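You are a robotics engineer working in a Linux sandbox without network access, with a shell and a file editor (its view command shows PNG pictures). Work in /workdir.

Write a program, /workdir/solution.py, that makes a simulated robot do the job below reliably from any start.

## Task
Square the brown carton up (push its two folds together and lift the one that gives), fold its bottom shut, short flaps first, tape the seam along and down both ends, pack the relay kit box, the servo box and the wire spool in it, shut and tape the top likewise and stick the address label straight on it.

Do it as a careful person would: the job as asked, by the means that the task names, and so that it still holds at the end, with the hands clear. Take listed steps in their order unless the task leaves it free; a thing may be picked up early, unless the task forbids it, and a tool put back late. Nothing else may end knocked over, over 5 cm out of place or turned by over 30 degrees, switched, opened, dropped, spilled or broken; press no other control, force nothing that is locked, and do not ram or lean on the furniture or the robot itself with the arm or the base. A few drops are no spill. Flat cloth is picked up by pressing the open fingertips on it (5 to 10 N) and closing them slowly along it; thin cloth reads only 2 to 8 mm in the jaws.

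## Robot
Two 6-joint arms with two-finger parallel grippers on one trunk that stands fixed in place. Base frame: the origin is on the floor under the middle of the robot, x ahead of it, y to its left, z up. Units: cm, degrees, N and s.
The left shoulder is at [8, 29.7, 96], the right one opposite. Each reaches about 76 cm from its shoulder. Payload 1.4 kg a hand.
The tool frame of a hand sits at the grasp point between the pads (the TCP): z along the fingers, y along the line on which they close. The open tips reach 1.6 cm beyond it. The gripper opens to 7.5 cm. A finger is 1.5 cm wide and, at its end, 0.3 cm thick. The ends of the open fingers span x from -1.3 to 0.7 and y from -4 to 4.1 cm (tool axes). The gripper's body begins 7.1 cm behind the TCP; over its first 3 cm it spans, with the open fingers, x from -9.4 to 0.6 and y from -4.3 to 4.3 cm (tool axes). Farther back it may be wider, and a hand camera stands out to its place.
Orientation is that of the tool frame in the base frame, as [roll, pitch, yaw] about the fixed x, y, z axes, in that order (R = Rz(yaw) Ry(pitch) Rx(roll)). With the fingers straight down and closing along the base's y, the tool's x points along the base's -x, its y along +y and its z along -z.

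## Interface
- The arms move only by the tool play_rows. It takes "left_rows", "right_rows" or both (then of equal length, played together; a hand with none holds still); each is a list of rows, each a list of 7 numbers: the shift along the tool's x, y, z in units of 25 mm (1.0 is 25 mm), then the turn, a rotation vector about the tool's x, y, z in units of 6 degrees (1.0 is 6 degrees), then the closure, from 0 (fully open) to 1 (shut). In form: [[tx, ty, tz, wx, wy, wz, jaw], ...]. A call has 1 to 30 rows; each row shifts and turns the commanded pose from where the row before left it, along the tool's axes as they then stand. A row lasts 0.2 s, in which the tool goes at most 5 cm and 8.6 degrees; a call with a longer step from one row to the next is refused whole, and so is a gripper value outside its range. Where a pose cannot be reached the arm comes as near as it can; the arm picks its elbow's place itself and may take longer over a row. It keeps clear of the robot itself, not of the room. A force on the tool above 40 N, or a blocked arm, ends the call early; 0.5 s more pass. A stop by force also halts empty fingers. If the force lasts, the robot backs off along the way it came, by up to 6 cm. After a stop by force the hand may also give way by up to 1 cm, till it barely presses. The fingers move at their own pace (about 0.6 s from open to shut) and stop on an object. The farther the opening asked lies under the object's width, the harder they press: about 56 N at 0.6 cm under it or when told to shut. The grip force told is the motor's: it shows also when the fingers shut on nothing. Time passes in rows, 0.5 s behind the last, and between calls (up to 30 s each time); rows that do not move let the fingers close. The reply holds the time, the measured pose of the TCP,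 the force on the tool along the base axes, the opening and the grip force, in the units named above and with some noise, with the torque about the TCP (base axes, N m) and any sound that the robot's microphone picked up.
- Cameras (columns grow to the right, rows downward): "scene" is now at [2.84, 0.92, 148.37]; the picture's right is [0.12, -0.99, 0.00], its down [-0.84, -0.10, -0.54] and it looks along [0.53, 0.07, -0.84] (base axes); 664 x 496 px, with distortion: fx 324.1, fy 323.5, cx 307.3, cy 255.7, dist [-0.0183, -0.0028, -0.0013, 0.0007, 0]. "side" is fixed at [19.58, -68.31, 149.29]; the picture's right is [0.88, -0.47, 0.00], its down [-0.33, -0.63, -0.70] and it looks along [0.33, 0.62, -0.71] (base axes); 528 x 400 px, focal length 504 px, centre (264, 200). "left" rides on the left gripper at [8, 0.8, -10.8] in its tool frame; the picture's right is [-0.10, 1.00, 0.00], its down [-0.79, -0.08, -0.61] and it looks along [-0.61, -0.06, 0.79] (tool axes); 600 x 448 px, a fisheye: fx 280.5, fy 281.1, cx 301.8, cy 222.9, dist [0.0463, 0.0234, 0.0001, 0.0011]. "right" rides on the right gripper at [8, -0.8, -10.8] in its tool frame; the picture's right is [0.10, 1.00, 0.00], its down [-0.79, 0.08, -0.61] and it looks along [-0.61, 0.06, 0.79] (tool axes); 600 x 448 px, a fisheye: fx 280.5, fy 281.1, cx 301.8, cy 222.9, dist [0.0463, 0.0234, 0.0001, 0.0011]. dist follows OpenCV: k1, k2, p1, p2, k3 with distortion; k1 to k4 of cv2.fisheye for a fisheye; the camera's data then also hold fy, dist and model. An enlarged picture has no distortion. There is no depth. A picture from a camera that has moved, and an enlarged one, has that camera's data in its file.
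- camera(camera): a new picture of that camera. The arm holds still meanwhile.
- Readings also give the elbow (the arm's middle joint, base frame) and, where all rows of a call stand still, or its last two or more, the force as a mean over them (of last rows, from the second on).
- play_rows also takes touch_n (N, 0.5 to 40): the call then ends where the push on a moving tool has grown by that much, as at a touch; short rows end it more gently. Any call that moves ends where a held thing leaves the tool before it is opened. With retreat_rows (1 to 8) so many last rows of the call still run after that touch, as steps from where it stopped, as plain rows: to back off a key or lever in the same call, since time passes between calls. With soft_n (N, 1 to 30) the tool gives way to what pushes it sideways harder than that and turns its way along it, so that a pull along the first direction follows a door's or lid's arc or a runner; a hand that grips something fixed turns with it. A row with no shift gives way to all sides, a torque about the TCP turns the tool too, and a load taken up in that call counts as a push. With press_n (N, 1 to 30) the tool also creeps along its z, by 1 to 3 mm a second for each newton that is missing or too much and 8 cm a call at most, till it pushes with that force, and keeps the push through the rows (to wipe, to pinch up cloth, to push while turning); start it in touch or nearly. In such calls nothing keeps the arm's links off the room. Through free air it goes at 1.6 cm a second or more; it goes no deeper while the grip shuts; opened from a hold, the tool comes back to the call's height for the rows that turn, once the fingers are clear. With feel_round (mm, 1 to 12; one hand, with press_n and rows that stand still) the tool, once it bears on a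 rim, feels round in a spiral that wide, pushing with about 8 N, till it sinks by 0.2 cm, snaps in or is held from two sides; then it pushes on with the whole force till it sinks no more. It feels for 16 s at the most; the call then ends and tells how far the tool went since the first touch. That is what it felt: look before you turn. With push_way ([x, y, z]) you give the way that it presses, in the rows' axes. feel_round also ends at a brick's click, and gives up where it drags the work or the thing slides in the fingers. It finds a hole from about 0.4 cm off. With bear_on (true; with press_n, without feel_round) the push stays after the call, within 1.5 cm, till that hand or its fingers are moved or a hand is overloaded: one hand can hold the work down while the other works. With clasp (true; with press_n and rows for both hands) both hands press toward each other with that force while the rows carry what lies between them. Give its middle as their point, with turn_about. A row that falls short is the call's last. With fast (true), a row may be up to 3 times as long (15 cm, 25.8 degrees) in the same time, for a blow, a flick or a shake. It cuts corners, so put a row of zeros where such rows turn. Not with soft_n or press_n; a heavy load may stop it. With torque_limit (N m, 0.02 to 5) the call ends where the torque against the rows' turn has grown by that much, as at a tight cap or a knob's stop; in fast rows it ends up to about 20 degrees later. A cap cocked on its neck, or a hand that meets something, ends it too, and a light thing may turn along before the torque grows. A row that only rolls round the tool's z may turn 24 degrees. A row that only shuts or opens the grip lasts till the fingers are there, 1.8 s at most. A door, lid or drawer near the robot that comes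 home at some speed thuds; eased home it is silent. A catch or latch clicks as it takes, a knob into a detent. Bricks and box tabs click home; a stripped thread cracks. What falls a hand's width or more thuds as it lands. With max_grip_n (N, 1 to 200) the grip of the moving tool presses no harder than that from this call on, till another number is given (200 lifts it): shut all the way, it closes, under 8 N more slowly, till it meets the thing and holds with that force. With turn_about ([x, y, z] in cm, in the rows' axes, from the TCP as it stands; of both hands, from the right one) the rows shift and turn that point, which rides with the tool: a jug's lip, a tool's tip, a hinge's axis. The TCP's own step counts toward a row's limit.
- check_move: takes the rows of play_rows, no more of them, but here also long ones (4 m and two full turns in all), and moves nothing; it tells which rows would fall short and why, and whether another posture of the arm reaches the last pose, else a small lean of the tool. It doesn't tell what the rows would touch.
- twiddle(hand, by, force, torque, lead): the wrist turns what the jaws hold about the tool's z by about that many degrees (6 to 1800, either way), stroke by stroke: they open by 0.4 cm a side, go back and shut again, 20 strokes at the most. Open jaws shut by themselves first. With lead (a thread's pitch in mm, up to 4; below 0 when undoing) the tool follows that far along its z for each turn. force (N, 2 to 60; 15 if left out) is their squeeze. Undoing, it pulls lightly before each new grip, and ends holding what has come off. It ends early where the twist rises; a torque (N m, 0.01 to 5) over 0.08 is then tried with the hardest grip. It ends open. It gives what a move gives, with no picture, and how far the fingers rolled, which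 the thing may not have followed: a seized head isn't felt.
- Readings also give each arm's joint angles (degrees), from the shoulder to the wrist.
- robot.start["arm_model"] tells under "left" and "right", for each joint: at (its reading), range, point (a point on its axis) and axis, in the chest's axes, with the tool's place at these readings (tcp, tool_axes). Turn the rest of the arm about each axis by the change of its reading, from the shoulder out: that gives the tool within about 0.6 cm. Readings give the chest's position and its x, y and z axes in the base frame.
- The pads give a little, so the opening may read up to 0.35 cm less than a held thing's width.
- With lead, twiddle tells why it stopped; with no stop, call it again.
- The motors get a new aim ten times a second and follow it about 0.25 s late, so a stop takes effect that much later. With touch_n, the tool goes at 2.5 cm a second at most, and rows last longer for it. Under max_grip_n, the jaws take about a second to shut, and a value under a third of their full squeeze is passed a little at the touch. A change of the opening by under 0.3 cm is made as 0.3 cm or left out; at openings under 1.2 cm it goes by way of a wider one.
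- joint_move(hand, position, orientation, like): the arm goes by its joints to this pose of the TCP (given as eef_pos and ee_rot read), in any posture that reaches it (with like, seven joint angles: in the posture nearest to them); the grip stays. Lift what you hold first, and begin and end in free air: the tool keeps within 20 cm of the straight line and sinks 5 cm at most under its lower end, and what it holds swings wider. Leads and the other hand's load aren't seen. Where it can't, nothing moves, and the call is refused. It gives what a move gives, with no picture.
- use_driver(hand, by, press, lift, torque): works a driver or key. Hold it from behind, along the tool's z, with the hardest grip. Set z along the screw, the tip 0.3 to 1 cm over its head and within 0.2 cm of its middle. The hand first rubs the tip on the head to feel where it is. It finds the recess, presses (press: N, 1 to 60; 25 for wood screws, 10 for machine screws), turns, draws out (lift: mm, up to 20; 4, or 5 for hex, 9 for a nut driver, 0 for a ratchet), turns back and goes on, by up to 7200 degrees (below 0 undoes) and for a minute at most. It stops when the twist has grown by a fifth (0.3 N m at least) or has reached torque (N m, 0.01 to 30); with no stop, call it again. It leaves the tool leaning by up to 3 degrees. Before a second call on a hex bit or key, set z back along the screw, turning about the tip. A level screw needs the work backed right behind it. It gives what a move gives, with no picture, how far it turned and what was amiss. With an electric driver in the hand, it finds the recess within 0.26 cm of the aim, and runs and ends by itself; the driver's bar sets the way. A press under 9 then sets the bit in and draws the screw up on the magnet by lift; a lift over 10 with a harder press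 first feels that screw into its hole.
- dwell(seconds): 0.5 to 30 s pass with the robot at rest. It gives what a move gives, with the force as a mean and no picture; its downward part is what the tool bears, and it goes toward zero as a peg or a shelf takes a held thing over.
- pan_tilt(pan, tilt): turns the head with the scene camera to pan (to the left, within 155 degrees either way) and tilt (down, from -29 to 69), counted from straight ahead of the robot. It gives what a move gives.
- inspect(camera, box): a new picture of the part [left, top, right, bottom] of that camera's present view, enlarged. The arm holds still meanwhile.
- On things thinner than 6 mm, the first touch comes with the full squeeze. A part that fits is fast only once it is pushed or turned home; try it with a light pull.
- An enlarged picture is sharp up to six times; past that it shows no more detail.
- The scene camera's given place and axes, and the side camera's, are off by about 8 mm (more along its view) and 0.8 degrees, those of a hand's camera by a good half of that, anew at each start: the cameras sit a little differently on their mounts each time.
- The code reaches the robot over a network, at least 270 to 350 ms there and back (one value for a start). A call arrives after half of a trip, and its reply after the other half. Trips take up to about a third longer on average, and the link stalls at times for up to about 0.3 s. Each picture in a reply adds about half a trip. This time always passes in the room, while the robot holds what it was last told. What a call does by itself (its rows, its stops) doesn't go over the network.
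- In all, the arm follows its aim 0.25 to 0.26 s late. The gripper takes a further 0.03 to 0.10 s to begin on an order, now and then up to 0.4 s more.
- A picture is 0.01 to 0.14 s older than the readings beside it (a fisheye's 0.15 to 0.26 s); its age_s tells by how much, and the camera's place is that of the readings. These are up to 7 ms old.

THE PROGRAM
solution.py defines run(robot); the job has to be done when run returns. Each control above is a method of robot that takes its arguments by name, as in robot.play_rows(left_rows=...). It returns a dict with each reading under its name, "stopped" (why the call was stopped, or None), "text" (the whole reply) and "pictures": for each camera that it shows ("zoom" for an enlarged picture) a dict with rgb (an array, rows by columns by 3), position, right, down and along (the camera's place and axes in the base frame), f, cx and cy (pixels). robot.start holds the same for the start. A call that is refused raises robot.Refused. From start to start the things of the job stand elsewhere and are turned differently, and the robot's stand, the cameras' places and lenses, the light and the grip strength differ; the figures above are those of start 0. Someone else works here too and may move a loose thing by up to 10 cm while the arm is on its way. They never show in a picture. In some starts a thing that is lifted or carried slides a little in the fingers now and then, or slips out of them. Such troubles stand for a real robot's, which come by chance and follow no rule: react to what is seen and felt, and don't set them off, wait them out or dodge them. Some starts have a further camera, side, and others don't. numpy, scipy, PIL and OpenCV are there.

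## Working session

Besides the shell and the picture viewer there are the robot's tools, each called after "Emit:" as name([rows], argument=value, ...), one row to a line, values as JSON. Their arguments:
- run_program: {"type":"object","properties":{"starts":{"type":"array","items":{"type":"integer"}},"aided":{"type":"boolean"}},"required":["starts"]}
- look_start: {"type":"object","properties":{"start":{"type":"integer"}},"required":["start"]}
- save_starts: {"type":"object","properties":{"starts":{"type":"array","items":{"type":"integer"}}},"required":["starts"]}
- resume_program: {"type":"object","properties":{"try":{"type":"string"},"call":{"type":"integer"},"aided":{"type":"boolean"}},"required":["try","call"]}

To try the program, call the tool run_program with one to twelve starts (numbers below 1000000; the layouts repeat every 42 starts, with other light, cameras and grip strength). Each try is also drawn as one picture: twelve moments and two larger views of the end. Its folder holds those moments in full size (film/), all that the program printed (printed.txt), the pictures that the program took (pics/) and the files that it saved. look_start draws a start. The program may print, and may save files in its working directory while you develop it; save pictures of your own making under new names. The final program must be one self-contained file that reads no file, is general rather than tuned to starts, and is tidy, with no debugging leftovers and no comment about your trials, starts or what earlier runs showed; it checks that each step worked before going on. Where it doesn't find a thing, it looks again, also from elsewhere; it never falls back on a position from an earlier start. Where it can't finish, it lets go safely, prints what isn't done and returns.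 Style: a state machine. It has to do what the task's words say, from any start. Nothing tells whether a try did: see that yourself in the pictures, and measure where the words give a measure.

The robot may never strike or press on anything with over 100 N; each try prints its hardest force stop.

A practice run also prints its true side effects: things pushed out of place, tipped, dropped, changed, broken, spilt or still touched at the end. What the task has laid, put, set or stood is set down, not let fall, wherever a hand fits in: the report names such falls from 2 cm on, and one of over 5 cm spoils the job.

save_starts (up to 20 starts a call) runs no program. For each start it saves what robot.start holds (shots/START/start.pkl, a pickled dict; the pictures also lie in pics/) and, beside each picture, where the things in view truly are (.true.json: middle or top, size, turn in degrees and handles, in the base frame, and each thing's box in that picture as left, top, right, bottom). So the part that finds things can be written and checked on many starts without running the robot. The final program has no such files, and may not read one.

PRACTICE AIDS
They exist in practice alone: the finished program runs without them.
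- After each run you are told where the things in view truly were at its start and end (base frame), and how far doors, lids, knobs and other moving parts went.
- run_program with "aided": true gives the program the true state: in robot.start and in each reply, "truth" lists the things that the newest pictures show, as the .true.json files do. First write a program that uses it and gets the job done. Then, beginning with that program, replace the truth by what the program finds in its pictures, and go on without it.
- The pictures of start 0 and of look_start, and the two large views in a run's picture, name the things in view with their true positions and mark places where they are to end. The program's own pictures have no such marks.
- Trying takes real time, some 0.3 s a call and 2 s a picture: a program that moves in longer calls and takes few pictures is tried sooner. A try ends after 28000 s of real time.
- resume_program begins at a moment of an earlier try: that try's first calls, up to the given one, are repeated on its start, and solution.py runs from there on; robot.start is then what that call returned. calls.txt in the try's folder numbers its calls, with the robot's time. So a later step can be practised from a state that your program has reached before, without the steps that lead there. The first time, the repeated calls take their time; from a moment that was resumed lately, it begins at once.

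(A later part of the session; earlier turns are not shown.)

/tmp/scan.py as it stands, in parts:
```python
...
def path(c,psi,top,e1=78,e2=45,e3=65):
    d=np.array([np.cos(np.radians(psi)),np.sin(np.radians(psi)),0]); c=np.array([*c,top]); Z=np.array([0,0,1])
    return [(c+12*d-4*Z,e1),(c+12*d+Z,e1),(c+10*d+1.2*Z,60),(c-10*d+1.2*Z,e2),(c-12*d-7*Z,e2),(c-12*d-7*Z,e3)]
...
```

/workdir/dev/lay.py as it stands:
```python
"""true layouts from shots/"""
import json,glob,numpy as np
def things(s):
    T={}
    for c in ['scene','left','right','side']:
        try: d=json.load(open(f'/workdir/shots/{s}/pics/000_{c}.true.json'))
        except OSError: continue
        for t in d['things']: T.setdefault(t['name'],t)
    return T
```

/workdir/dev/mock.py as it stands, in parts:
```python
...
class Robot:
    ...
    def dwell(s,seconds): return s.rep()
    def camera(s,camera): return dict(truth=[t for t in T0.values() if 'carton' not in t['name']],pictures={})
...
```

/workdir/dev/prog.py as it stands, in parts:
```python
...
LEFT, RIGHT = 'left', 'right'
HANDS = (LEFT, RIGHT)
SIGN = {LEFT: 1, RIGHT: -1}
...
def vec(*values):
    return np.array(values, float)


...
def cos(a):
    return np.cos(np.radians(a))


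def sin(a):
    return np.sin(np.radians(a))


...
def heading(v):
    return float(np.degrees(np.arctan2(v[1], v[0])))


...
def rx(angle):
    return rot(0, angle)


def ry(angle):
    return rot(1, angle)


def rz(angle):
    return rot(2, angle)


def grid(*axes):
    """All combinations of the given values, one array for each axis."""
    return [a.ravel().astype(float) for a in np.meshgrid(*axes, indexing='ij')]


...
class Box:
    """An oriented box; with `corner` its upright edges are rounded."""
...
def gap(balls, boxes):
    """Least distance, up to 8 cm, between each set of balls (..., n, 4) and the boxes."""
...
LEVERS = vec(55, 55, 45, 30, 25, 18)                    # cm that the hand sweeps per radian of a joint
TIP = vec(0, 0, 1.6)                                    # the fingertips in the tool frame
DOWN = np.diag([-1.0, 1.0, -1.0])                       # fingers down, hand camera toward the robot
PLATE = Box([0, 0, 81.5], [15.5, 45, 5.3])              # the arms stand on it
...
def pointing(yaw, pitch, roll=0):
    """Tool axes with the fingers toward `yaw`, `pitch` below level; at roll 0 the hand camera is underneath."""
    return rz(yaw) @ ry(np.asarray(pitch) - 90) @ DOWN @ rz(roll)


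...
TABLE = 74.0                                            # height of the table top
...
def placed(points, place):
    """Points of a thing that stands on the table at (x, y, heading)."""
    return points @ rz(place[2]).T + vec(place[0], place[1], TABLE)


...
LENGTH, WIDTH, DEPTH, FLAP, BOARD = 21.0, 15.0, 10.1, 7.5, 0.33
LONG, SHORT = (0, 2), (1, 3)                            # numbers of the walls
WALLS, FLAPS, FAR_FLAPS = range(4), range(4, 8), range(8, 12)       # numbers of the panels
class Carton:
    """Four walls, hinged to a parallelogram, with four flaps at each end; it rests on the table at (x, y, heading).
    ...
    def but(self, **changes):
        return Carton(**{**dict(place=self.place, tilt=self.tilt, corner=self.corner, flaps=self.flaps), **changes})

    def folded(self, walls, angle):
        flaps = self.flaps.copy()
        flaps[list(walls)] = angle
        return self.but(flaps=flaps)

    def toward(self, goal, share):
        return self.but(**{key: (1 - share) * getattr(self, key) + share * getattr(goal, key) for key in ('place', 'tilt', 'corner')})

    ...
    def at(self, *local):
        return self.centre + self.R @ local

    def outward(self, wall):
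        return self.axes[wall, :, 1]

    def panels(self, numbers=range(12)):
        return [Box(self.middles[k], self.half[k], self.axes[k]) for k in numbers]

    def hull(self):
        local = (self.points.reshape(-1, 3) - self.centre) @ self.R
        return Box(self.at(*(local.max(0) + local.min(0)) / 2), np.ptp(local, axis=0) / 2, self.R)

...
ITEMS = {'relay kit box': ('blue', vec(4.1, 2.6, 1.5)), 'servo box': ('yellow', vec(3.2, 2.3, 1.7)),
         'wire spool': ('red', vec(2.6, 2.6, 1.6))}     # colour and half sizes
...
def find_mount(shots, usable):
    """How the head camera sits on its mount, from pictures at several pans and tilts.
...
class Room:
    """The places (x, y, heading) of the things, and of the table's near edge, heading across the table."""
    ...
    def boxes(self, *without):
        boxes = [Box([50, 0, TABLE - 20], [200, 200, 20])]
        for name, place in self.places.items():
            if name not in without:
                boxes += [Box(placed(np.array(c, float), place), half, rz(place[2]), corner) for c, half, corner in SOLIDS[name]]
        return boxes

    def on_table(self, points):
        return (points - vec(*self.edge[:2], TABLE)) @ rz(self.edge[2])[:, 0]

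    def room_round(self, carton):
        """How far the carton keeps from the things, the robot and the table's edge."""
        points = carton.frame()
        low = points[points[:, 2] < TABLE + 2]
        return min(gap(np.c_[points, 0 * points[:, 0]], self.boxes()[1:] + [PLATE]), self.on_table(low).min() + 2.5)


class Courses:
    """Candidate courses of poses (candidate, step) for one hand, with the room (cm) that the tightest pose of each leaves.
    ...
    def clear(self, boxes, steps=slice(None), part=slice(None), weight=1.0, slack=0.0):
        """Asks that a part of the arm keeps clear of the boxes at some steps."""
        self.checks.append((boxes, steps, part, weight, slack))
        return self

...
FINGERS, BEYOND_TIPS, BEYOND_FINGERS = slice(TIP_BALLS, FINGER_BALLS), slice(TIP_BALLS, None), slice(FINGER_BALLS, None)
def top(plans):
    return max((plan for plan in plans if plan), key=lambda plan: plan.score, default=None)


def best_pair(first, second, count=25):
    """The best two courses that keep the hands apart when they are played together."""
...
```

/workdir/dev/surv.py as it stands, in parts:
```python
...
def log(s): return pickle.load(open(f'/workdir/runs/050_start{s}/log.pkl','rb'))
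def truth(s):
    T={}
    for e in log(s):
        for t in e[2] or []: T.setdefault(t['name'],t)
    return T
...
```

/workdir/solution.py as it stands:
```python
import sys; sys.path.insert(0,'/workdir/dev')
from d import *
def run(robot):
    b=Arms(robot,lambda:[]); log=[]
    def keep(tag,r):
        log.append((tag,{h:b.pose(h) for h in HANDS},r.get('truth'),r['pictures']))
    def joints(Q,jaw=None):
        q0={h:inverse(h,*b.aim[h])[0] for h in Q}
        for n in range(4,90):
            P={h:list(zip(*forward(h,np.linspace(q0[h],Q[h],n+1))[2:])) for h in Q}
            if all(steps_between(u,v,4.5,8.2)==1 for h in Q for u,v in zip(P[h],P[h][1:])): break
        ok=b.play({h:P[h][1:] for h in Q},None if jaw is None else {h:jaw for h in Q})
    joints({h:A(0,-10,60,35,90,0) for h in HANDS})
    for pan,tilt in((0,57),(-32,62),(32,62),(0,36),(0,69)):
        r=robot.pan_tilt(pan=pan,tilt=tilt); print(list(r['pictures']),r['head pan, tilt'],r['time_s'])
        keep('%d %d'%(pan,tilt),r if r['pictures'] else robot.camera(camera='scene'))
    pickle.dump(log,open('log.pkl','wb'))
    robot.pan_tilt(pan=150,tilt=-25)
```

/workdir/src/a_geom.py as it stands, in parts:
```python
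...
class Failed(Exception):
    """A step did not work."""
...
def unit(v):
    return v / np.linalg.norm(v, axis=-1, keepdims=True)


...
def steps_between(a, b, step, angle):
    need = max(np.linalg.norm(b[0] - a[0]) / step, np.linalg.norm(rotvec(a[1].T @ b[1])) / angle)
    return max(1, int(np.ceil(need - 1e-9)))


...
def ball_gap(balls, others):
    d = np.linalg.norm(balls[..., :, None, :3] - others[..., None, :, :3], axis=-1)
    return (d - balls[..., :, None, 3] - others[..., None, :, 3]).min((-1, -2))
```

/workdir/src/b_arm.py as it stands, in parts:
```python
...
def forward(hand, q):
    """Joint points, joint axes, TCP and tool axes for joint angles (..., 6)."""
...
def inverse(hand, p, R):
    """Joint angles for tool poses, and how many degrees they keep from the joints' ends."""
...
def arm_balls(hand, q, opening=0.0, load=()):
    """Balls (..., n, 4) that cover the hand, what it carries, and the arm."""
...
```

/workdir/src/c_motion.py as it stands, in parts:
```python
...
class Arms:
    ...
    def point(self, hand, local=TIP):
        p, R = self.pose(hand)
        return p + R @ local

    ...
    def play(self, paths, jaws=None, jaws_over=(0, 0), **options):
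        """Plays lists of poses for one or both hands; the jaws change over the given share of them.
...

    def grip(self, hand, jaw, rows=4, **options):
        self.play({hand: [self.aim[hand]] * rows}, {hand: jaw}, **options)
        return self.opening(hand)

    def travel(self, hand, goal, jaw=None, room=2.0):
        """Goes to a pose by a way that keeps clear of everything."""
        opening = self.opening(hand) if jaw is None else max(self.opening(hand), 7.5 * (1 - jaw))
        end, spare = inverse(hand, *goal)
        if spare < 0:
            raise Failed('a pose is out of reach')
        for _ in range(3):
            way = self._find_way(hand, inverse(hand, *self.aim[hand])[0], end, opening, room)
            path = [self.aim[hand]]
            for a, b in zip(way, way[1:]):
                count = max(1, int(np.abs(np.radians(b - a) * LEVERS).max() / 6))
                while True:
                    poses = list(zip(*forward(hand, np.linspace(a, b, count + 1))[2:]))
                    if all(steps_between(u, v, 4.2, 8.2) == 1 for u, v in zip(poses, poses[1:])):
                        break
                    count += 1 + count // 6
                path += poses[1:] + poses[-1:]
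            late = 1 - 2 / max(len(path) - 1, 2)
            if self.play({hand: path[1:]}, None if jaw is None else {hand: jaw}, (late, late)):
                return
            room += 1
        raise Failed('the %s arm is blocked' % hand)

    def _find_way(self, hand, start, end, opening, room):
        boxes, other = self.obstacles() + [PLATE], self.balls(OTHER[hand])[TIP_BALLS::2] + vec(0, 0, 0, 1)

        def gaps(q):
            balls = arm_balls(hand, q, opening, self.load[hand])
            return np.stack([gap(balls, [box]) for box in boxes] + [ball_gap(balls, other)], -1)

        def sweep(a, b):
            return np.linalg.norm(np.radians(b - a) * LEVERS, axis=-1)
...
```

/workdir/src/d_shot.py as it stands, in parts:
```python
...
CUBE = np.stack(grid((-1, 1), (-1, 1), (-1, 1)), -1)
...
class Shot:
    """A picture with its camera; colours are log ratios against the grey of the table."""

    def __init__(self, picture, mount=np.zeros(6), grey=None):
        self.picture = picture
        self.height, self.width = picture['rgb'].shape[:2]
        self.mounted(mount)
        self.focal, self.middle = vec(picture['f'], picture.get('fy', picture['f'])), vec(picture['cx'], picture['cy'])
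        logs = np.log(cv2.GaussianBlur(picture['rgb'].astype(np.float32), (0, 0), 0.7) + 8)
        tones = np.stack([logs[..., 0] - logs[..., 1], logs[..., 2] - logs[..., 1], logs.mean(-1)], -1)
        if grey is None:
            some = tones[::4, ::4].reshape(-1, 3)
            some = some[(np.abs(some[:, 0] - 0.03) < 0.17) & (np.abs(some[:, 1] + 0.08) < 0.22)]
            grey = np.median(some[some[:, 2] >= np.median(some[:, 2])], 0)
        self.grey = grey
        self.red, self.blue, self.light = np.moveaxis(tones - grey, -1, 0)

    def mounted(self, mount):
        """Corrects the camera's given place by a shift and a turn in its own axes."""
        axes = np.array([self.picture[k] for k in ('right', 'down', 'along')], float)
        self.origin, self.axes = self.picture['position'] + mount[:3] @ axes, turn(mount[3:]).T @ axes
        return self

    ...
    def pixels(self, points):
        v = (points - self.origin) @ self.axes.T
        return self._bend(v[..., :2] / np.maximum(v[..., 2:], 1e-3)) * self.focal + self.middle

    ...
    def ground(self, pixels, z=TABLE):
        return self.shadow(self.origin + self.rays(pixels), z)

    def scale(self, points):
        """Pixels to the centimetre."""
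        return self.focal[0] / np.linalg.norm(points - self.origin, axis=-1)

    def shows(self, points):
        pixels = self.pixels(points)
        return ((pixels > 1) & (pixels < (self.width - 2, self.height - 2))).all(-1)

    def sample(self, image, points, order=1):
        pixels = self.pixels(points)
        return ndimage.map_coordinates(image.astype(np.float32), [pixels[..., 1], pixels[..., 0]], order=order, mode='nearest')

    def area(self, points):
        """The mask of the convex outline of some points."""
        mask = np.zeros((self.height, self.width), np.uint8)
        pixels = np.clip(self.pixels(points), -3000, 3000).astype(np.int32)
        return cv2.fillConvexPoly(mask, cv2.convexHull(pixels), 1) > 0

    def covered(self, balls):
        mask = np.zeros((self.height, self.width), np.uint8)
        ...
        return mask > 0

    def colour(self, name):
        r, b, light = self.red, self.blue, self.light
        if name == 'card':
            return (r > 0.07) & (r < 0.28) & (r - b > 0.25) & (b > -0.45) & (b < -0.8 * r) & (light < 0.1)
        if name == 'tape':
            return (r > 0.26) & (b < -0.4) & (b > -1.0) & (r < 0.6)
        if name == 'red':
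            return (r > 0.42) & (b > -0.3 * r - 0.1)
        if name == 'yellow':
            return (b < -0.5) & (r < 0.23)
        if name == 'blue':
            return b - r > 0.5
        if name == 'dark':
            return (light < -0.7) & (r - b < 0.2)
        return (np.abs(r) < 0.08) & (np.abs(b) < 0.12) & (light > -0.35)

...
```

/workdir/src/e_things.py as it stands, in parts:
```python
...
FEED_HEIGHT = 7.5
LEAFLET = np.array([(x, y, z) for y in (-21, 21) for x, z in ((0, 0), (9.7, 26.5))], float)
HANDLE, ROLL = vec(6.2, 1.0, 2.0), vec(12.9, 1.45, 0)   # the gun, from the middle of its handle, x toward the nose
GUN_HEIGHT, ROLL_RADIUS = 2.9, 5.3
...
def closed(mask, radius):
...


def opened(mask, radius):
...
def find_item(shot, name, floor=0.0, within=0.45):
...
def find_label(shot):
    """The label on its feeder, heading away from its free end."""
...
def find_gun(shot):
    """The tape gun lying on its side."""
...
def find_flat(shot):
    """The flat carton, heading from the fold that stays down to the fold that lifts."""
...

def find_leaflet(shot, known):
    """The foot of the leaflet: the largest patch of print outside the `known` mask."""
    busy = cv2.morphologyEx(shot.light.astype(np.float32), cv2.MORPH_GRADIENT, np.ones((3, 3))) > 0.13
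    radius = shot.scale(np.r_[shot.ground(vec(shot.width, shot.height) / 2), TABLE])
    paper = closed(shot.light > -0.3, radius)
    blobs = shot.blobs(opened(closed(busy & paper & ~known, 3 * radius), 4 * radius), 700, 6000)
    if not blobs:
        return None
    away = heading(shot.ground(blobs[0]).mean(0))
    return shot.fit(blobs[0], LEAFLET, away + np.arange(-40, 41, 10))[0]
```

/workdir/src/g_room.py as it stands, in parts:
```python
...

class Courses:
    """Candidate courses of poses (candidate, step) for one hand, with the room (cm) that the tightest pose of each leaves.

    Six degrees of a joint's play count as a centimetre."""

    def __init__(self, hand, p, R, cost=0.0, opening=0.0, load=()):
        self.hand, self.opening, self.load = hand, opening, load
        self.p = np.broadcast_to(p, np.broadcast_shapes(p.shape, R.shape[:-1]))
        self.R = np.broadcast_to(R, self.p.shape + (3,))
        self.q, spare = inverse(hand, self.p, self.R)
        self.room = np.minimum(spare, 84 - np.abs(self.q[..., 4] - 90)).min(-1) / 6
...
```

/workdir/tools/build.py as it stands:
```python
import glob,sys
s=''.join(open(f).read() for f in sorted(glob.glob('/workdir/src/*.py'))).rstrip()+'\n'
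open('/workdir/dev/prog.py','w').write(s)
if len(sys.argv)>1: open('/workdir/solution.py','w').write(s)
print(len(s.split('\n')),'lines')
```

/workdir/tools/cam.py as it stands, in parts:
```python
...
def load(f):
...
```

```bash
cd /workdir; cat > src/h_plans.py <<'E'
# ---------------------------------------------------------------- planning the work on the carton

FLAP_BITE = 1.7                                         # the grasp point lies so far inside a flap's edge
PINCH_OPEN, PINCH_SHUT, PINCH_DEPTH = 7.2, 2.1, 3.0
WIDEST_CORNER = 135


def apply(R, v):
    return (R @ v[..., None])[..., 0]


def stations(room, carton, ideal, spread=30):
    """Free places for the carton, those nearest to the ideal one first."""
    x, y, off = grid(np.arange(29, 66, 3), np.arange(-36, 37, 3), np.arange(-spread, spread + 1, 10))
    course = ideal[2] + off + np.round(0.5 * (np.degrees(np.arctan2(y, x)) - heading(ideal)))
    points = carton.but(place=vec(0, 0, 0)).frame()[::3] @ np.swapaxes(rz(course), 1, 2) + np.stack([x, y, 0 * x], -1)[:, None]
    free = np.minimum(gap(np.insert(points, 3, 0, axis=-1), room.boxes()[1:] + [PLATE]), 3 * room.on_table(points).min(-1) + 4)
    cost = np.hypot(x - ideal[0], y - ideal[1]) / 4 + np.abs(off) / 10 + np.maximum(6 - free, 0) / 2
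    return [carton.but(place=vec(x[k], y[k], course[k])) for k in np.argsort(cost)[:300] if free[k] > 1.5]


def first_good(candidates, plan, good=1.0, patience=40):
    """The first candidate whose plan scores well, or else the best of those tried, with its plan."""
    best = None, None
    for count, candidate in enumerate(candidates):
        made = plan(candidate)
        if made and (not best[1] or made.score > best[1].score):
            best = candidate, made
        if best[1] and best[1].score >= good * (1 - count / patience):
            break
    return best


def fold_arc(flat, tip, angles):
    """The way of a fingertip that lifts the fold which gives, from where it touches."""
    angles = np.array(angles, float)[:, None]
    return tip[..., None, :] + (WIDTH + 0.2) * ((cos(angles) - 1) * flat.R[:, 0] + np.maximum(sin(angles) - 0.035, 0) * Z)


def plan_squaring(room, flat):
    """The left fingertip stands behind one fold while the right one pushes the other and lifts it."""
    if room.room_round(flat.but(corner=105)) < 0.5:
        return None
    courses = []
    for hand, tilts, best_tilt in ((LEFT, (21, 27, 33), 33), (RIGHT, (8, 14), 8)):
        s = SIGN[hand]
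        off, tilt, lean = grid((-3, -1.5, 0, 1.5, 3), tilts, range(0, 61, 10))
        R = (rz(flat.place[2] + 90) @ rx(-s * tilt) @ ry(-lean) @ DOWN)[:, None]
        tip = placed(np.stack([0 * off - s * (LENGTH + WIDTH + 2.8) / 2, off, 0 * off + 0.2], -1), flat.place)
        way = tip[:, None] + 0 * fold_arc(flat, tip, [0] * 5) if hand == LEFT else fold_arc(flat, tip, (0, 30, 60, 85, 110))
        cost = np.abs(off) / 10 + np.abs(tilt - best_tilt) / 15 + np.abs(lean - 30) / 100
        courses.append(Courses(hand, way - R @ TIP, R, cost).clear(room.boxes()[1:]).clear(room.boxes()[:1], part=BEYOND_FINGERS))
    return best_pair(*courses, count=4)


def plan_drag(room, flat, goal):
    """Two fingertips press on the flat carton and slide it."""
    course = [flat.toward(goal, share) for share in np.linspace(0, 1, 4)]
    if min(room.room_round(c) for c in course[1:]) < min(1.0, room.room_round(flat) - 0.3):
        return None
    pairs = []
    for swing in (0, -25, 25):
        line = heading(flat.centre) / 2 + swing - (goal.place[2] - flat.place[2]) / 2
        courses = []
        for hand in HANDS:
            tips = np.array([c.centre + 9 * SIGN[hand] * rz(line + c.place[2] - flat.place[2]) @ Y for c in course])
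            tips[:, 2] = TABLE + 1
            yaw, pitch = grid(range(-90, 91, 15), range(40, 91, 10))
            R = pointing(yaw, pitch)[:, None]
            courses.append(Courses(hand, tips - R @ TIP, R, (90 - pitch) / 100).clear(room.boxes(), part=BEYOND_FINGERS))
        pairs.append(best_pair(*courses, count=8))
    return top(pairs)


def flap_courses(room, hand, course, wall, lift=0.0):
    """Ways to hold a flap while the carton goes through a course; the first and last poses are clear of the flap."""
    off, lean, flip = grid(np.arange(-4.5, 4.6, 1.5) * (1.5 if wall in LONG else 1), range(-75, 76, 15), (0, 180))
    course = course[:1] + course + course[-1:]
    axes, middles = np.array([c.axes[4 + wall] for c in course]), np.array([c.middles[4 + wall] for c in course])
    reach = FLAP / 2 - FLAP_BITE + np.r_[4.3, np.zeros(len(course) - 2), 4.3]
    p = middles + reach[:, None] * axes[..., 2] + off[:, None, None] * axes[..., 0] + np.reshape(lift, (-1, 1)) * Z
    courses = Courses(hand, p, axes @ (ry(lean) @ DOWN @ rz(flip))[:, None], np.abs(lean) / 150 + np.abs(off) / 20, 3.5)
    for step in (1, len(course) // 2, -2):
        courses.clear(course[step].panels([4 + wall]), [step], BEYOND_FINGERS)
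        courses.clear(course[step].panels(set(range(12)) - {4 + wall}), [step], slack=0.3)
    return courses.clear(room.boxes())


def plan_carry(room, carton, goal):
    """One hand takes the carton by an open flap and turns, tips or slides it to the goal."""
    shares = np.linspace(0, 1, 7)
    course = [carton.toward(goal, share) for share in shares]
    if min(room.room_round(c) for c in course[1:]) < min(0.7, room.room_round(carton) - 0.3):
        return None
    tipping = carton.tilt != goal.tilt
    lift = np.r_[0, 0, [0.8 if tipping else 0.2] * 5, 0, 0]
    walls = [wall for wall in (SHORT if tipping else WALLS) if abs(carton.flaps[wall]) < 30]
    return top(flap_courses(room, hand, course, wall, lift).best() for hand in HANDS for wall in walls)


def plan_shear(room, carton, corner):
    """The hands hold opposite flaps and shear the tube to the given corner and back to square."""
    pairs = []
    for share in (0.5, 0, 1):
        corners = np.r_[np.linspace(carton.corner, corner, 5), (corner + 90) / 2, 90]
        course = [carton.but(corner=c, place=carton.place - share * (c - carton.corner) * Z) for c in corners]
        if min(room.room_round(c) for c in course) > 0.3:
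            pairs += [best_pair(flap_courses(room, LEFT, course, wall, 0.1), flap_courses(room, RIGHT, course, (wall + 2) % 4, 0.1), 12)
                      for wall in WALLS if carton.outward(wall)[1] > -0.3]
    return top(pairs)


def flap_arc(carton, wall, angles, radius):
    """Points on the outside of a flap at the given angles."""
    angles, out = np.array(angles, float)[:, None], carton.outward(wall)
    return carton.hinges[4 + wall] + radius * (cos(angles) * Z - sin(angles) * out) + 0.5 * (cos(angles) * out + sin(angles) * Z)


def facing_walls(carton, walls):
    """For each hand the wall that lies on its side."""
    order = sorted(walls, key=lambda wall: -(carton.outward(wall) @ rz(heading(carton.centre) / 2))[1])
    return dict(zip(HANDS, order))


def plan_short(room, carton):
    """Each open hand folds a short flap in with one finger, then pinches it against its wall."""
    courses = []
    for hand, wall in facing_walls(carton, SHORT).items():
        off, lean, slant, flip = grid(np.arange(-4, 4.1, 1), range(-30, 31, 5), (0, 20, 40), (0, 180))
        frame, out, hinge = carton.axes[wall], carton.outward(wall), carton.hinges[4 + wall]
        inner = np.vstack([flap_arc(carton, wall, (-25, 10, 50, 90), 5.5), hinge - 5.1 * out - PINCH_DEPTH * Z,
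                           hinge - (PINCH_SHUT - BOARD) * out - PINCH_DEPTH * Z, hinge - 5.1 * out + 3 * Z])
        R = frame @ rx(-slant[:, None] * vec(1, 1, 0.8, 0.3, 0, 0, 0.3)) @ (ry(lean) @ DOWN @ rz(flip))[:, None]
        outer = R[..., 1] * np.sign(R[..., 1] @ out)[..., None]
        half = np.where(np.arange(7) == 5, PINCH_SHUT, PINCH_OPEN)[:, None] / 2
        p = inner + half * outer - R @ TIP + off[:, None, None] * frame[:, 0]
        cost = np.abs(off) / 20 + np.abs(lean) / 100 + slant / 200
        courses.append(Courses(hand, p, R, cost, PINCH_OPEN).clear(carton.panels([0, 2, 4, 6]), weight=1.5).clear(room.boxes()))
    return best_pair(*courses, count=10)


LONG_ANGLES = (-30, 0, 25, 50, 75, 96)


def plan_long(room, carton):
    """Each closed hand folds a long flap down."""
    courses = []
    for hand, wall in facing_walls(carton, LONG).items():
        yaw, pitch, roll = grid(range(-180, 180, 15), range(30, 91, 10), range(-105, 106, 15))
        R = pointing(yaw, pitch, roll)[:, None]
        one = Courses(hand, flap_arc(carton, wall, LONG_ANGLES, 5) - R @ TIP, R, np.abs(roll) / 500)
        for step in (1, 3, 5):
            flap = carton.folded(LONG, LONG_ANGLES[step]).panels([4 + wall])
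            one.clear(flap, [step], FINGERS, 3, 0.35).clear(flap, [step], BEYOND_FINGERS)
        beyond = Box(carton.centre - 11.5 * carton.outward(wall), [30, 10, 40], carton.R)
        courses.append(one.clear([beyond] + room.boxes() + carton.panels(WALLS), part=BEYOND_FINGERS))
    return best_pair(*courses, count=6)


def plan_clasp(room, carton, goal, squeeze=0.0):
    """The fingertips clasp the short walls and tip the carton; the first and last poses stand off the walls."""
    shares = np.linspace(0, 1, 7)
    course = [carton.toward(goal, share) for share in shares]
    if min(room.room_round(c) for c in course[1:]) < min(0.7, room.room_round(carton) - 0.3):
        return None
    course = course[:1] + course + course[-1:]
    frames, lift = np.array([c.R for c in course]), np.r_[0, 0, [1.5] * 5, 0, 0][:, None] * Z
    courses = []
    for hand, wall in facing_walls(carton, SHORT).items():
        side = 2 - wall
        swing, slant, roll = grid(range(-180, 180, 15), (25, 35, 45, 55), range(-180, 180, 30))
        R = frames @ (rx(swing) @ pointing(90 + 90 * side, slant, roll))[:, None]
        off = side * (LENGTH / 2 + BOARD + np.r_[3, np.zeros(7), 3])
        p = np.array([c.at(x, 0, -1) for c, x in zip(course, off)]) + lift - R @ TIP
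        one = Courses(hand, p, R, slant / 200).clear(room.boxes())
        for step in (1, 4, 7):
            one.clear([course[step].hull()], [step], BEYOND_FINGERS, slack=0.5)
        courses.append(one)
    return best_pair(*courses, count=6)


E
python3 tools/build.py; cat > dev/layouts.py <<'E'
"""rooms for offline planning"""
import sys; sys.path[:0]=['/workdir/dev']
from prog import *
import lay,surv
np.set_printoptions(precision=2,suppress=True,linewidth=170,legacy='1.25')
def layout(s):
    T=lay.things(s)
    if s in surv.S: T={**surv.truth(s),**T}
    r=Room()
    for n in ITEMS: r.places[n]=vec(*T[n]['centre'][:2],T[n]['yaw'])
    t=T['address label']; r.places['label']=vec(*t['centre'][:2],t['yaw']+90)
    t=T['brown carton inside']; h=t['yaw']; c=np.array(t['top'])+rz(h)@vec(7.5,4.5,0); flat=Carton(vec(c[0],c[1],h),90,2)
    th={9:40,27:40,21:-42}.get(s,0)
    n=rz(th)@X; d=min((flat.points.reshape(-1,3)@n).min()-2,min(r.places[k][:2]@n[:2] for k in ITEMS)-5); r.edge=vec(*(d*n)[:2],th)
    t=T.get('red tape gun')
    if t: g=np.array(t['centre'])-rz(t['yaw']+4)@vec(9.5,1.15,0); r.places['gun']=vec(g[0],g[1],t['yaw']+4)
    else:
        g=flat.centre+rz(th)@vec(-4,-32,0); r.places['gun']=vec(g[0],g[1],th+12)
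    l=d*n+rz(th)@vec(41,flat.centre@rz(th)@Y-10,0); r.places['leaflet']=vec(l[0],l[1],th)
    y=max((rz(-th)@vec(*p[:2],0))[1] for p in r.places.values())+14; y=max(y,(rz(-th)@vec(15,43,0))[1],(rz(-th)@vec(-15,43,0))[1]); w=rz(th)@vec(40,y,0); r.places['wall']=vec(w[0],w[1],th)
    return r,flat
E
cat > dev/t_plan1.py <<'E'
from layouts import *
import time
f=lambda p:'%.1f'%p.score if p else '-'
for s in map(int,sys.argv[1:]):
    r,flat=layout(s); t0=time.time(); o='%d flat %s'%(s,flat.place.round(0))
    p=plan_squaring(r,flat); o+=' sq '+f(p)
    if not p or p.score<.5:
        flat,p=first_good(stations(r,flat,vec(44,-12,-90)),lambda c:plan_squaring(r,c)); o+=' -> %s %s'%(flat and flat.place,f(p))
        if not p: print(o); continue
    tube=flat.but(corner=58,place=flat.place+np.r_[(-(7.5-7.5*cos(58))*flat.R[:,0])[:2],0]); o+=' %.0fs'%(time.time()-t0)
    for dh in(-60,-30,0,30,60):
        g,p=first_good(stations(r,tube.but(tilt=0),vec(40,-8,tube.place[2]+dh),0)[:12],lambda c:plan_carry(r,tube,c),patience=12); o+=' | %d %s %s'%(dh,f(p),p and p.hand[0])
    print(o,'%.0fs'%(time.time()-t0),flush=True)
E
cd dev; python3 t_plan1.py 11 0 18 31 40 3
```

```text
1028 lines
11 flat [ 44. -16. -90.] sq 1.9 0s | -60 - None | -30 - None | 0 - None | 30 - None | 60 - None 1s
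0 flat [ 46.  -8. -68.] sq 1.2 0s | -60 - None | -30 - None | 0 - None | 30 - None | 60 - None 1s
18 flat [ 31. -15. -93.] sq 0.5 -> [ 38. -15. -73.] 0.7 1s | -60 - None | -30 - None | 0 - None | 30 - None | 60 - None 2s
31 flat [ 52. -14. -75.] sq 1.6 0s | -60 - None | -30 - None | 0 - None | 30 - None | 60 - None 1s
40 flat [ 38.  -5. -97.] sq 0.5 -> [ 35.  -6. -87.] 1.1 0s | -60 - None | -30 - None | 0 - None | 30 - None | 60 - None 1s
3 flat [ 45.  -4. -97.] sq 1.7 0s | -60 0.6 r | -30 0.3 r | 0 - None | 30 - None | 60 - None 1s
```

```bash
cd /workdir/dev; cat > t_plan2.py <<'E'
from layouts import *
r=Room(); r.edge=vec(15,0,0)
for corner in (58,90):
  for P in ((44,-8),(52,-8),(36,-8)):
    tube=Carton(vec(*P,-90),90,corner); print(corner,P)
    for dh in range(-120,121,30):
        best=(0,)
        for x in (30,36,42,48):
            for y in (-24,-12,0,12):
                p=plan_carry(r,tube,tube.but(tilt=0,place=vec(x,y,-90+dh)))
                if p and p.room>best[0]: best=(round(p.room,1),x,y,p.hand)
        print('   ',dh,best,end='')
    print()
E
time python3 t_plan2.py
```

```text
58 (44, -8)
    -120 (0.4, 48, -12, 'right')    -90 (0.4, 48, -12, 'right')    -60 (0.4, 42, -12, 'right')    -30 (0.4, 30, 0, 'right')    0 (0,)    30 (0,)    60 (0,)    90 (0,)    120 (0,)
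58 (52, -8)
    -120 (0.5, 36, 12, 'left')    -90 (0.1, 42, 12, 'left')    -60 (0.5, 36, -12, 'right')    -30 (0.4, 30, -12, 'right')    0 (0,)    30 (0,)    60 (0,)    90 (0,)    120 (0.1, 42, -24, 'right')
58 (36, -8)
    -120 (0,)    -90 (0,)    -60 (0,)    -30 (0,)    0 (0,)    30 (0,)    60 (0,)    90 (0,)    120 (0,)
90 (44, -8)
    -120 (0,)    -90 (0,)    -60 (0,)    -30 (0,)    0 (0,)    30 (0,)    60 (0,)    90 (0,)    120 (0,)
90 (52, -8)
    -120 (0.3, 48, 12, 'left')    -90 (0.3, 36, -24, 'right')    -60 (0.3, 30, -12, 'right')    -30 (0,)    0 (0,)    30 (0.2, 30, 0, 'left')    60 (0.3, 42, 12, 'left')    90 (0.3, 42, 12, 'left')    120 (0.3, 48, -12, 'right')
90 (36, -8)
    -120 (0,)    -90 (0,)    -60 (0,)    -30 (0,)    0 (0,)    30 (0,)    60 (0,)    90 (0,)    120 (0,)
real	0m9.099s
user	0m9.234s
sys	0m0.064s
```

```bash
cd /workdir; sed -i 's/walls = \[wall for wall in (SHORT if tipping else WALLS) if abs/walls = [wall for wall in ((2,) if tipping else WALLS) if abs/' src/h_plans.py; python3 tools/build.py; cd dev; time python3 t_plan2.py; cat ../runs/028_start11/printed.txt | cut -c1-200
```

```text
1028 lines
58 (44, -8)
    -120 (0,)    -90 (0,)    -60 (0,)    -30 (0,)    0 (0,)    30 (0,)    60 (0,)    90 (0,)    120 (0,)
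58 (52, -8)
    -120 (0,)    -90 (0,)    -60 (0,)    -30 (0,)    0 (0,)    30 (0,)    60 (0,)    90 (0,)    120 (0,)
58 (36, -8)
    -120 (0,)    -90 (0,)    -60 (0,)    -30 (0,)    0 (0,)    30 (0,)    60 (0,)    90 (0,)    120 (0,)
90 (44, -8)
    -120 (0,)    -90 (0,)    -60 (0,)    -30 (0,)    0 (0,)    30 (0,)    60 (0,)    90 (0,)    120 (0,)
90 (52, -8)
    -120 (0,)    -90 (0,)    -60 (0.1, 36, 12, 'left')    -30 (0.0, 30, 12, 'left')    0 (0,)    30 (0.1, 30, -24, 'right')    60 (0.1, 30, -24, 'right')    90 (0.1, 30, -12, 'right')    120 (0,)
90 (36, -8)
    -120 (0,)    -90 (0,)    -60 (0,)    -30 (0,)    0 (0,)    30 (0,)    60 (0,)    90 (0,)    120 (0,)
NO SAVED STATE
start lw:88 c [42.4 -8.2 81.9] ax [-0.96  0.27  0.  ] L 74 Lz 0.00
12.148538827896118
3.3524887561798096
near lw:88 c [42.4 -8.2 81.9] ax [-0.96  0.27  0.  ] L 74 Lz 0.00
sq 21.35 lw:91 c [43.2 -8.  81.9] ax [-0.96  0.29  0.  ] L 73 Lz 0.00
sq l t=116 tip [46.33  1.94 81.65] err [ 1.29  1.16 -0.51] [ 2.7 -2.2  3.3] F [2.6, 12.3, 3.7] w 0.0
sq r t=116 tip [ 39.82 -18.39  81.31] err [-0.15 -1.1  -0.82] [-3.   1.5 -2.2] F [-6.3, -11.4, 4.7] w 0.0
lift 20.34 lw:120 c [ 43.4 -11.8  89. ] ax [-0.99  0.11  0.  ] L 84 Lz 0.02
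lift l t=119 tip [44.57 -2.05 89.58] err [ 0.26  0.71 -0.89] [ 2.  -0.6  0.7] F [-0.5, 6.5, -5.2] w 0.0
lift r t=119 tip [ 42.67 -22.28  90.34] err [ 0.9  -0.98 -0.14] [-2.6 -1.3 -3.3] F [0.5, -3.7, -5.2] w 0.0
rot25 20.47 lw:118 c [ 43.2 -11.6  89.6] ax [-0.92  0.16  0.36] L 79 Lz 0.03
rot50 20.44 lw:119 c [ 43.  -11.5  89.8] ax [-0.7   0.14  0.7 ] L 77 Lz 0.02
rot75 20.23 lw:122 c [ 43.1 -11.6  90.1] ax [-0.35  0.08  0.93] L 75 Lz 0.01
down lw:125 c [ 43.6 -11.4  86.7] ax [0.   0.01 1.  ] L 71 Lz -0.01
down l t=129 tip [44.11 -2.14 86.38] err [-0.18  0.61 -0.08] [ 1.9 -0.3 -0.5] F [-1.2, 3.5, 2.7] w 0.0
down r t=129 tip [ 41.15 -21.46  86.63] err [-0.51 -0.23  0.15] [-1.1  0.3  1.8] F [-0.7, -4.4, 2.6] w 0.0
free lw:97 c [ 44.  -11.9  86.6] ax [0. 0. 1.] L 72 Lz 0.00
free lw:97 c [ 44.  -11.9  86.6] ax [0. 0. 1.] L 72 Lz 0.00
real	0m5.833s
user	0m5.980s
sys	0m0.052s
```

```bash
cd /workdir; python3 - <<'E'
p='/workdir/src/h_plans.py'; s=open(p).read()
i=s.index('def plan_carry'); j=s.index('def plan_shear')
s=s[:i]+'''def plan_carry(room, carton, goal):
    """One hand takes the carton by an open flap and turns, tips or slides it to the goal.

    A lying carton is taken by its upper flap, which bends up to meet the slanting hand."""
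    shares = np.linspace(0, 1, 7)
    course = [carton.toward(goal, share) for share in shares]
    if min(room.room_round(c) for c in course[1:]) < min(0.7, room.room_round(carton) - 0.3):
        return None
    if carton.tilt == 0:
        lift = np.r_[0, 0, [0.2] * 5, 0, 0]
        return top(flap_courses(room, hand, course, wall, lift).best() for hand in HANDS for wall in WALLS if carton.flaps[wall] < 30)
    plans = []
    for bend in (20, 30, 40):
        bent = [c.folded([2], -bend * (1 - share)) for c, share in zip(course, shares)]
        plans += [flap_courses(room, hand, bent, 2, np.r_[0, 0, [0.4] * 5, 0, 0], bend / 60).best() for hand in HANDS]
    return top(plans)


'''+s[j:]
s=s.replace("def flap_courses(room, hand, course, wall, lift=0.0):","def flap_courses(room, hand, course, wall, lift, cost=0.0):").replace("np.abs(lean) / 150 + np.abs(off) / 20, 3.5)","cost + np.abs(lean) / 150 + np.abs(off) / 20, 3.5)")
open(p,'w').write(s)
E
python3 tools/build.py; cd dev; sed -i 's/best=(round(p.room,1),x,y,p.hand)/best=(round(p.room,1),x,y,p.hand[0],round(p.score,1))/' t_plan2.py; time python3 t_plan2.py
```

```text
1034 lines
58 (44, -8)
    -120 (2.9, 42, -12, 'r', 1.1)    -90 (2.9, 36, 0, 'r', 1.1)    -60 (2.9, 30, 12, 'r', 1.1)    -30 (2.9, 30, 12, 'r', 1.1)    0 (3.2, 30, 12, 'l', 1.5)    30 (3.5, 30, 0, 'l', 1.5)    60 (3.5, 36, 0, 'l', 1.5)    90 (3.5, 36, 12, 'l', 1.5)    120 (2.4, 30, 12, 'l', 1.5)
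58 (52, -8)
    -120 (2.1, 36, -24, 'r', 1.6)    -90 (2.6, 36, -24, 'r', 1.6)    -60 (2.8, 42, 12, 'r', 1.3)    -30 (2.8, 36, 12, 'r', 1.3)    0 (3.2, 30, 12, 'l', 1.5)    30 (3.5, 30, 0, 'l', 1.5)    60 (3.5, 36, 12, 'l', 1.5)    90 (3.5, 36, 12, 'l', 1.5)    120 (2.5, 30, 12, 'l', 1.4)
58 (36, -8)
    -120 (2.1, 36, -24, 'r', 1.4)    -90 (2.1, 36, -24, 'r', 1.4)    -60 (2.1, 30, -24, 'r', 1.4)    -30 (2.1, 30, -12, 'r', 1.4)    0 (3.2, 30, 12, 'l', 1.3)    30 (3.5, 30, 0, 'l', 1.3)    60 (3.5, 36, 0, 'l', 1.3)    90 (3.5, 36, 12, 'l', 1.3)    120 (2.5, 42, 12, 'l', 1.3)
90 (44, -8)
    -120 (2.7, 30, -24, 'r', 1.3)    -90 (3.0, 36, -24, 'r', 1.6)    -60 (3.0, 30, -12, 'r', 1.6)    -30 (2.7, 30, 12, 'r', 1.3)    0 (3.2, 30, 0, 'l', 1.5)    30 (3.5, 30, -12, 'l', 1.5)    60 (3.5, 30, 0, 'l', 1.5)    90 (3.5, 30, 12, 'l', 1.5)    120 (2.4, 36, 12, 'l', 1.5)
90 (52, -8)
    -120 (2.6, 48, -12, 'r', 1.5)    -90 (3.1, 36, -24, 'r', 1.6)    -60 (3.0, 30, -12, 'r', 1.6)    -30 (2.6, 42, -12, 'r', 1.5)    0 (3.2, 30, 0, 'l', 1.5)    30 (3.5, 30, -12, 'l', 1.5)    60 (3.5, 30, 0, 'l', 1.5)    90 (3.5, 30, 12, 'l', 1.5)    120 (2.4, 42, 0, 'l', 1.4)
90 (36, -8)
    -120 (2.2, 48, -12, 'r', 1.2)    -90 (3.2, 48, 0, 'r', 1.1)    -60 (3.2, 36, 12, 'r', 1.1)    -30 (3.2, 30, 12, 'r', 1.1)    0 (3.2, 30, 0, 'l', 1.5)    30 (3.2, 42, 12, 'l', 1.5)    60 (3.2, 48, 12, 'l', 1.5)    90 (3.2, 48, 12, 'l', 1.5)    120 (2.4, 42, 0, 'l', 1.4)
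real	0m29.425s
user	0m28.998s
sys	0m0.620s
```

```bash
cd /workdir; python3 - <<'E'
p='/workdir/src/h_plans.py'; s=open(p).read()
i=s.index('def flap_courses'); j=s.index('def plan_shear')
s=s[:i]+'''def flap_courses(room, hand, carton, course, wall, lift, cost=0.0):
    """Ways to hold a flap while the carton goes through a course; the first and last poses are clear of the flap."""
    off, lean, flip = grid(np.arange(-4.5, 4.6, 1.5) * (1.5 if wall in LONG else 1), range(-75, 76, 15), (0, 180))
    course = [carton] + course + course[-1:]
    axes = np.array([c.axes[4 + wall] for c in course])
    p = np.array([c.middles[4 + wall] for c in course]) + (FLAP / 2 - FLAP_BITE) * axes[..., 2]
    p[0], p[-1] = (p[0] + p[1]) / 2 + 4.5 * axes[0, :, 2], p[-1] + 4.3 * axes[-1, :, 2]
    p[2:-2, 2] += lift
    axes[0] = axes[1]
    courses = Courses(hand, p + off[:, None, None] * axes[..., 0], axes @ (ry(lean) @ DOWN @ rz(flip))[:, None],
                      cost + np.abs(lean) / 150 + np.abs(off) / 20, 3.5)
    for step in (1, len(course) // 2, -2):
        courses.clear(course[step].panels([4 + wall]), [step], BEYOND_FINGERS)
        courses.clear(course[step].panels(set(range(12)) - {4 + wall}), [step], slack=0.3)
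    return courses.clear(room.boxes())


def plan_carry(room, carton, goal):
    """One hand takes the carton by an open flap and turns, tips or slides it to the goal.

    A lying carton is taken by its upper flap, which bends up to meet the slanting hand."""
    shares = np.linspace(0, 1, 7)
    course = [carton.toward(goal, share) for share in shares]
    if not room.lets_through(course):
        return None
    if carton.tilt == 0:
        walls = [wall for wall in WALLS if carton.flaps[wall] < 30]
        return top(flap_courses(room, hand, carton, course, wall, 0.2).best() for hand in HANDS for wall in walls)
    plans = []
    for bend in (20, 30, 40):
        bent = [c.folded([2], -bend * (1 - share)) for c, share in zip(course, shares)]
        plans += [flap_courses(room, hand, carton, bent, 2, 0.4, bend / 60).best() for hand in HANDS]
    return top(plans)


'''+s[j:]
s=s.replace('''        if min(room.room_round(c) for c in course) > 0.3:
            pairs += [best_pair(flap_courses(room, LEFT, course, wall, 0.1), flap_courses(room, RIGHT, course, (wall + 2) % 4, 0.1), 12)
                      for wall in WALLS if carton.outward(wall)[1] > -0.3]''','''        if room.lets_through(course):
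            pairs += [best_pair(flap_courses(room, LEFT, carton, course, wall, 0.1),
                                flap_courses(room, RIGHT, carton, course, (wall + 2) % 4, 0.1), 12)
                      for wall in WALLS if carton.outward(wall)[1] > -0.3]''')
s=s.replace("if min(room.room_round(c) for c in course[1:]) < min(0.7, room.room_round(carton) - 0.3):","if not room.lets_through(course):")
s=s.replace("if min(room.room_round(c) for c in course[1:]) < min(1.0, room.room_round(flat) - 0.3):","if not room.lets_through(course):")
open(p,'w').write(s)
p='/workdir/src/g_room.py'; s=open(p).read()
s=s.replace('''

class Courses:''','''
    def lets_through(self, course):
        need = min(0.8, self.room_round(course[0]) - 0.3)
        return all(self.room_round(carton) > need for carton in course[1:])


class Courses:''')
open(p,'w').write(s)
p='/workdir/src/c_motion.py'; s=open(p).read()
i=s.index('    def travel('); j=s.index('    def _find_way')
s=s[:i]+'''    def travel(self, goals, jaw=None, room=2.0):
        """Takes hands to poses by ways that keep clear of everything: together where they can, else one after the other."""
        for _ in range(3):
            paths = {hand: self._path(hand, goal, jaw, room) for hand, goal in goals.items()}
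            count = max(len(path) for path in paths.values())
            if len(paths) == 2:
                balls = [arm_balls(hand, np.array([inverse(hand, *pose)[0] for pose in path + path[-1:] * (count - len(path))]),
                                   7.5, self.load[hand])[:, ::2] for hand, path in paths.items()]
                if ball_gap(*balls).min() < 4:
                    for hand, goal in goals.items():
                        self.travel({hand: goal}, jaw, room)
                    return
            late = 1 - 2 / max(count, 2)
            if self.play(paths, None if jaw is None else dict.fromkeys(goals, jaw), (late, late)):
                return
            room += 1
        raise Failed('an arm is blocked')

    def _path(self, hand, goal, jaw, room):
        opening = self.opening(hand) if jaw is None else max(self.opening(hand), 7.5 * (1 - jaw))
        end, spare = inverse(hand, *goal)
        if spare < 0:
            raise Failed('a pose is out of reach')
        way, path = self._find_way(hand, inverse(hand, *self.aim[hand])[0], end, opening, room), []
        for a, b in zip(way, way[1:]):
            count = max(1, int(np.abs(np.radians(b - a) * LEVERS).max() / 6))
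            while True:
                poses = list(zip(*forward(hand, np.linspace(a, b, count + 1))[2:]))
                if all(steps_between(u, v, 4.2, 8.2) == 1 for u, v in zip(poses, poses[1:])):
                    break
                count += 1 + count // 6
            path += poses[1:] + poses[-1:]
        return path

'''+s[j:]
s=s.replace('''    def grip(self, hand, jaw, rows=4, **options):
        self.play({hand: [self.aim[hand]] * rows}, {hand: jaw}, **options)
        return self.opening(hand)
''','''    def grip(self, hands, jaw, **options):
        """Opens or shuts the jaws of hands at rest; returns the narrowest opening."""
        self.play({hand: [self.aim[hand]] * 4 for hand in hands}, dict.fromkeys(hands, jaw), **options)
        return min(self.opening(hand) for hand in hands)

    def wait(self, seconds):
        self.reply = self.robot.dwell(seconds=seconds)
''')
open(p,'w').write(s)

p='/workdir/src/e_things.py'; s=open(p).read()
i=s.index('def find_leaflet')
s=s[:i]+'''def find_edge(shot, near, known):
    """The table's near edge as (x, y, heading across the table): the line that best parts table from floor."""
    x, y = grid(np.arange(-40, 40.1, 1), np.arange(-40, 40.1, 1))
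    points = np.stack([x + near[0], y + near[1], 0 * x + TABLE], -1)[np.hypot(x, y) < 40]
    points = points[shot.shows(points) & (shot.sample(known | ~shot.free, points, 0) == 0)]
    vote = np.where(shot.sample(shot.colour('table'), points, 0) > 0, 1.0, -1.0)
    best = []
    for course in heading(near) + np.arange(-50, 51, 1.0):
        depth = points @ rz(course)[:, 0]
        order = np.argsort(depth)
        before = -np.cumsum(vote[order])
        before[depth[order] > near @ rz(course)[:, 0]] = -np.inf
        best.append((before.max(), depth[order][before.argmax()], course))
    _, depth, course = max(best)
    return vec(depth * cos(course), depth * sin(course), course)


def find_leaflet(shot, edge, known):
    """The foot of the leaflet: the largest patch of print outside the `known` mask."""
    busy = cv2.morphologyEx(shot.light.astype(np.float32), cv2.MORPH_GRADIENT, np.ones((3, 3))) > 0.13
    radius = shot.scale(np.r_[shot.ground(vec(shot.width, shot.height) / 2), TABLE])
    paper = closed(shot.light > -0.3, radius)
    blobs = shot.blobs(opened(closed(busy & paper & shot.free & ~known, 3 * radius), 4 * radius), 700, 6000)
    if not blobs:
        return None
    local = shot.ground(blobs[0]) @ rz(edge[2])[:2, :2]
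    foot = local[local[:, 0] < local[:, 0].min() + 10]
    return np.r_[rz(edge[2])[:2, :2] @ (foot[:, 0].min(), (foot[:, 1].min() + foot[:, 1].max()) / 2), edge[2]]


'''
s=s.replace("LEAFLET = np.array([(x, y, z) for y in (-21, 21) for x, z in ((0, 0), (9.7, 26.5))], float)\n","")
open(p,'w').write(s)
p='/workdir/src/d_shot.py'; s=open(p).read()
s=s.replace("def __init__(self, picture, mount=np.zeros(6), grey=None):","def __init__(self, picture, mount=np.zeros(6), grey=None, arms=np.zeros((0, 4))):")
s=s.replace("        logs = np.log(cv2.Gauss","        self.free = ~self.covered(arms)\n        logs = np.log(cv2.Gauss")
s=s.replace("        return (np.abs(r) < 0.08) & (np.abs(b) < 0.12) & (light > -0.35)","        return (np.abs(r) < 0.08) & (np.abs(b) < 0.12) & (light > -0.35)")
open(p,'w').write(s)
E
cat > src/i_eyes.py <<'E'
class Eyes:
    """Takes pictures with the head camera and the hand cameras."""

    def __init__(self, robot, arms):
        self.robot, self.arms = robot, arms
        self.mount, self.grey, self.view = np.zeros(6), None, None

    def _shot(self, picture):
        balls = np.vstack([self.arms.balls(hand) for hand in HANDS])
        return Shot(picture, self.mount, self.grey, balls + vec(0, 0, 0, 0.8))

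    def turn_head(self, pan, tilt):
        self.robot.pan_tilt(pan=float(pan), tilt=float(np.clip(tilt, 30, 68)))
        self.view = self._shot(self.robot.camera(camera='scene')['pictures']['scene'])
        self.grey = self.view.grey
        return self.view

    def calibrate(self):
        """Looks round, finds how the camera sits on its mount and returns the pictures."""
        shots = [self.turn_head(pan, tilt) for pan, tilt in ((0, 57), (0, 36), (32, 62), (-32, 62))]
        self.mount = find_mount(shots, shots[0].free)
        return [shot.mounted(self.mount) for shot in shots]

    def close_up(self, point, radius):
        """An enlarged picture of what lies within the radius of a point."""
        way = unit(point - self.view.origin)
        if way @ self.view.axes[2] < cos(16):
            self.turn_head(heading(way), np.degrees(np.arcsin(-way[2])))
        middle, half = self.view.pixels(point), radius * self.view.scale(point) * vec(1.33, 1)
        box = np.clip([middle - half, middle + half], 0, (self.view.width, self.view.height))
        return self._shot(self.robot.inspect(camera='scene', box=[int(v) for v in box.ravel()])['pictures']['zoom'])

    def from_hand(self, hand):
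        return Shot(self.robot.camera(camera=hand)['pictures'][hand])


E
python3 tools/build.py; cat > dev/t_static.py <<'E'
import sys; sys.path[:0]=['/workdir/dev']
from surv import *
np.set_printoptions(precision=2,suppress=True,linewidth=170,legacy='1.25')
ims=[]
for s in S:
    L=log(s); T=truth(s); balls=np.vstack([arm_balls(h,inverse(h,*L[0][1][h])[0],7.5) for h in HANDS])+vec(0,0,0,.8)
    shot=Shot(L[0][3]['scene'],arms=balls); im=shot.picture['rgb'][:,:,::-1].copy(); r=Room(); im[~shot.free]//=2
    for n in ITEMS: r.places[n]=find_item(shot,n)
    r.places['label']=find_label(shot); r.places['gun']=find_gun(shot); r.places={k:v for k,v in r.places.items() if v is not None}
    known=np.zeros(im.shape[:2],bool)
    for b in r.boxes()[1:]: known|=shot.area(b.centre+(CUBE*(b.half+1.5))@b.R.T)
    p=find_flat(shot)
    if p is None: p=vec(28,-26,-132)
    c=Carton(p,90,2); known|=shot.area(c.hull().centre+(CUBE*(c.hull().half+1))@c.R.T)
    e=find_edge(shot,c.centre,known); l=find_leaflet(shot,e,known); print(s,e.round(0),l if l is None else l.round(0),T.get('leaflet',{}).get('centre'),T.get('leaflet',{}).get('yaw'))
    cv2.polylines(im,[shot.pixels(placed(np.array([(0,y,0) for y in range(-60,61,10)]),e)).astype(np.int32)],False,(0,0,255))
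    if l is not None: r.places['leaflet']=l
    for b in r.boxes()[1:]:
        if b.centre[2]<79: cv2.polylines(im,[cv2.convexHull(shot.pixels(b.centre+(CUBE*b.half)@b.R.T).astype(np.int32))],True,(0,255,0))
    ims.append(cv2.resize(im[:400,50:610],(470,336)))
cv2.imwrite('/workdir/view/m.png',np.vstack([np.hstack(ims[i:i+3]) for i in range(0,12,3)]))
E
python3 dev/t_static.py
```

```text
1111 lines
7 [27. -0. -0.] [ 70. -22.  -0.] None None
9 [22. 21. 45.] [75. 27. 45.] None None
21 [ 26. -21. -39.] [ 40. -59. -39.] None None
26 [30. -0. -0.] [ 71. -22.  -0.] None None
27 [25. 25. 45.] [74. 38. 45.] None None
3 [29. -0. -0.] [ 71. -19.  -0.] None None
14 [30. -0. -0.] [ 69. -16.  -0.] None None
33 [26.  0.  0.] [ 68. -21.   0.] None None
40 [20. -0. -1.] [57. -0. -1.] None None
18 [19.  0.  0.] [ 57. -31.   0.] None None
31 [36. -0. -1.] [ 79. -22.  -1.] None None
37 [31. -1. -1.] [ 71. -23.  -1.] None None
```

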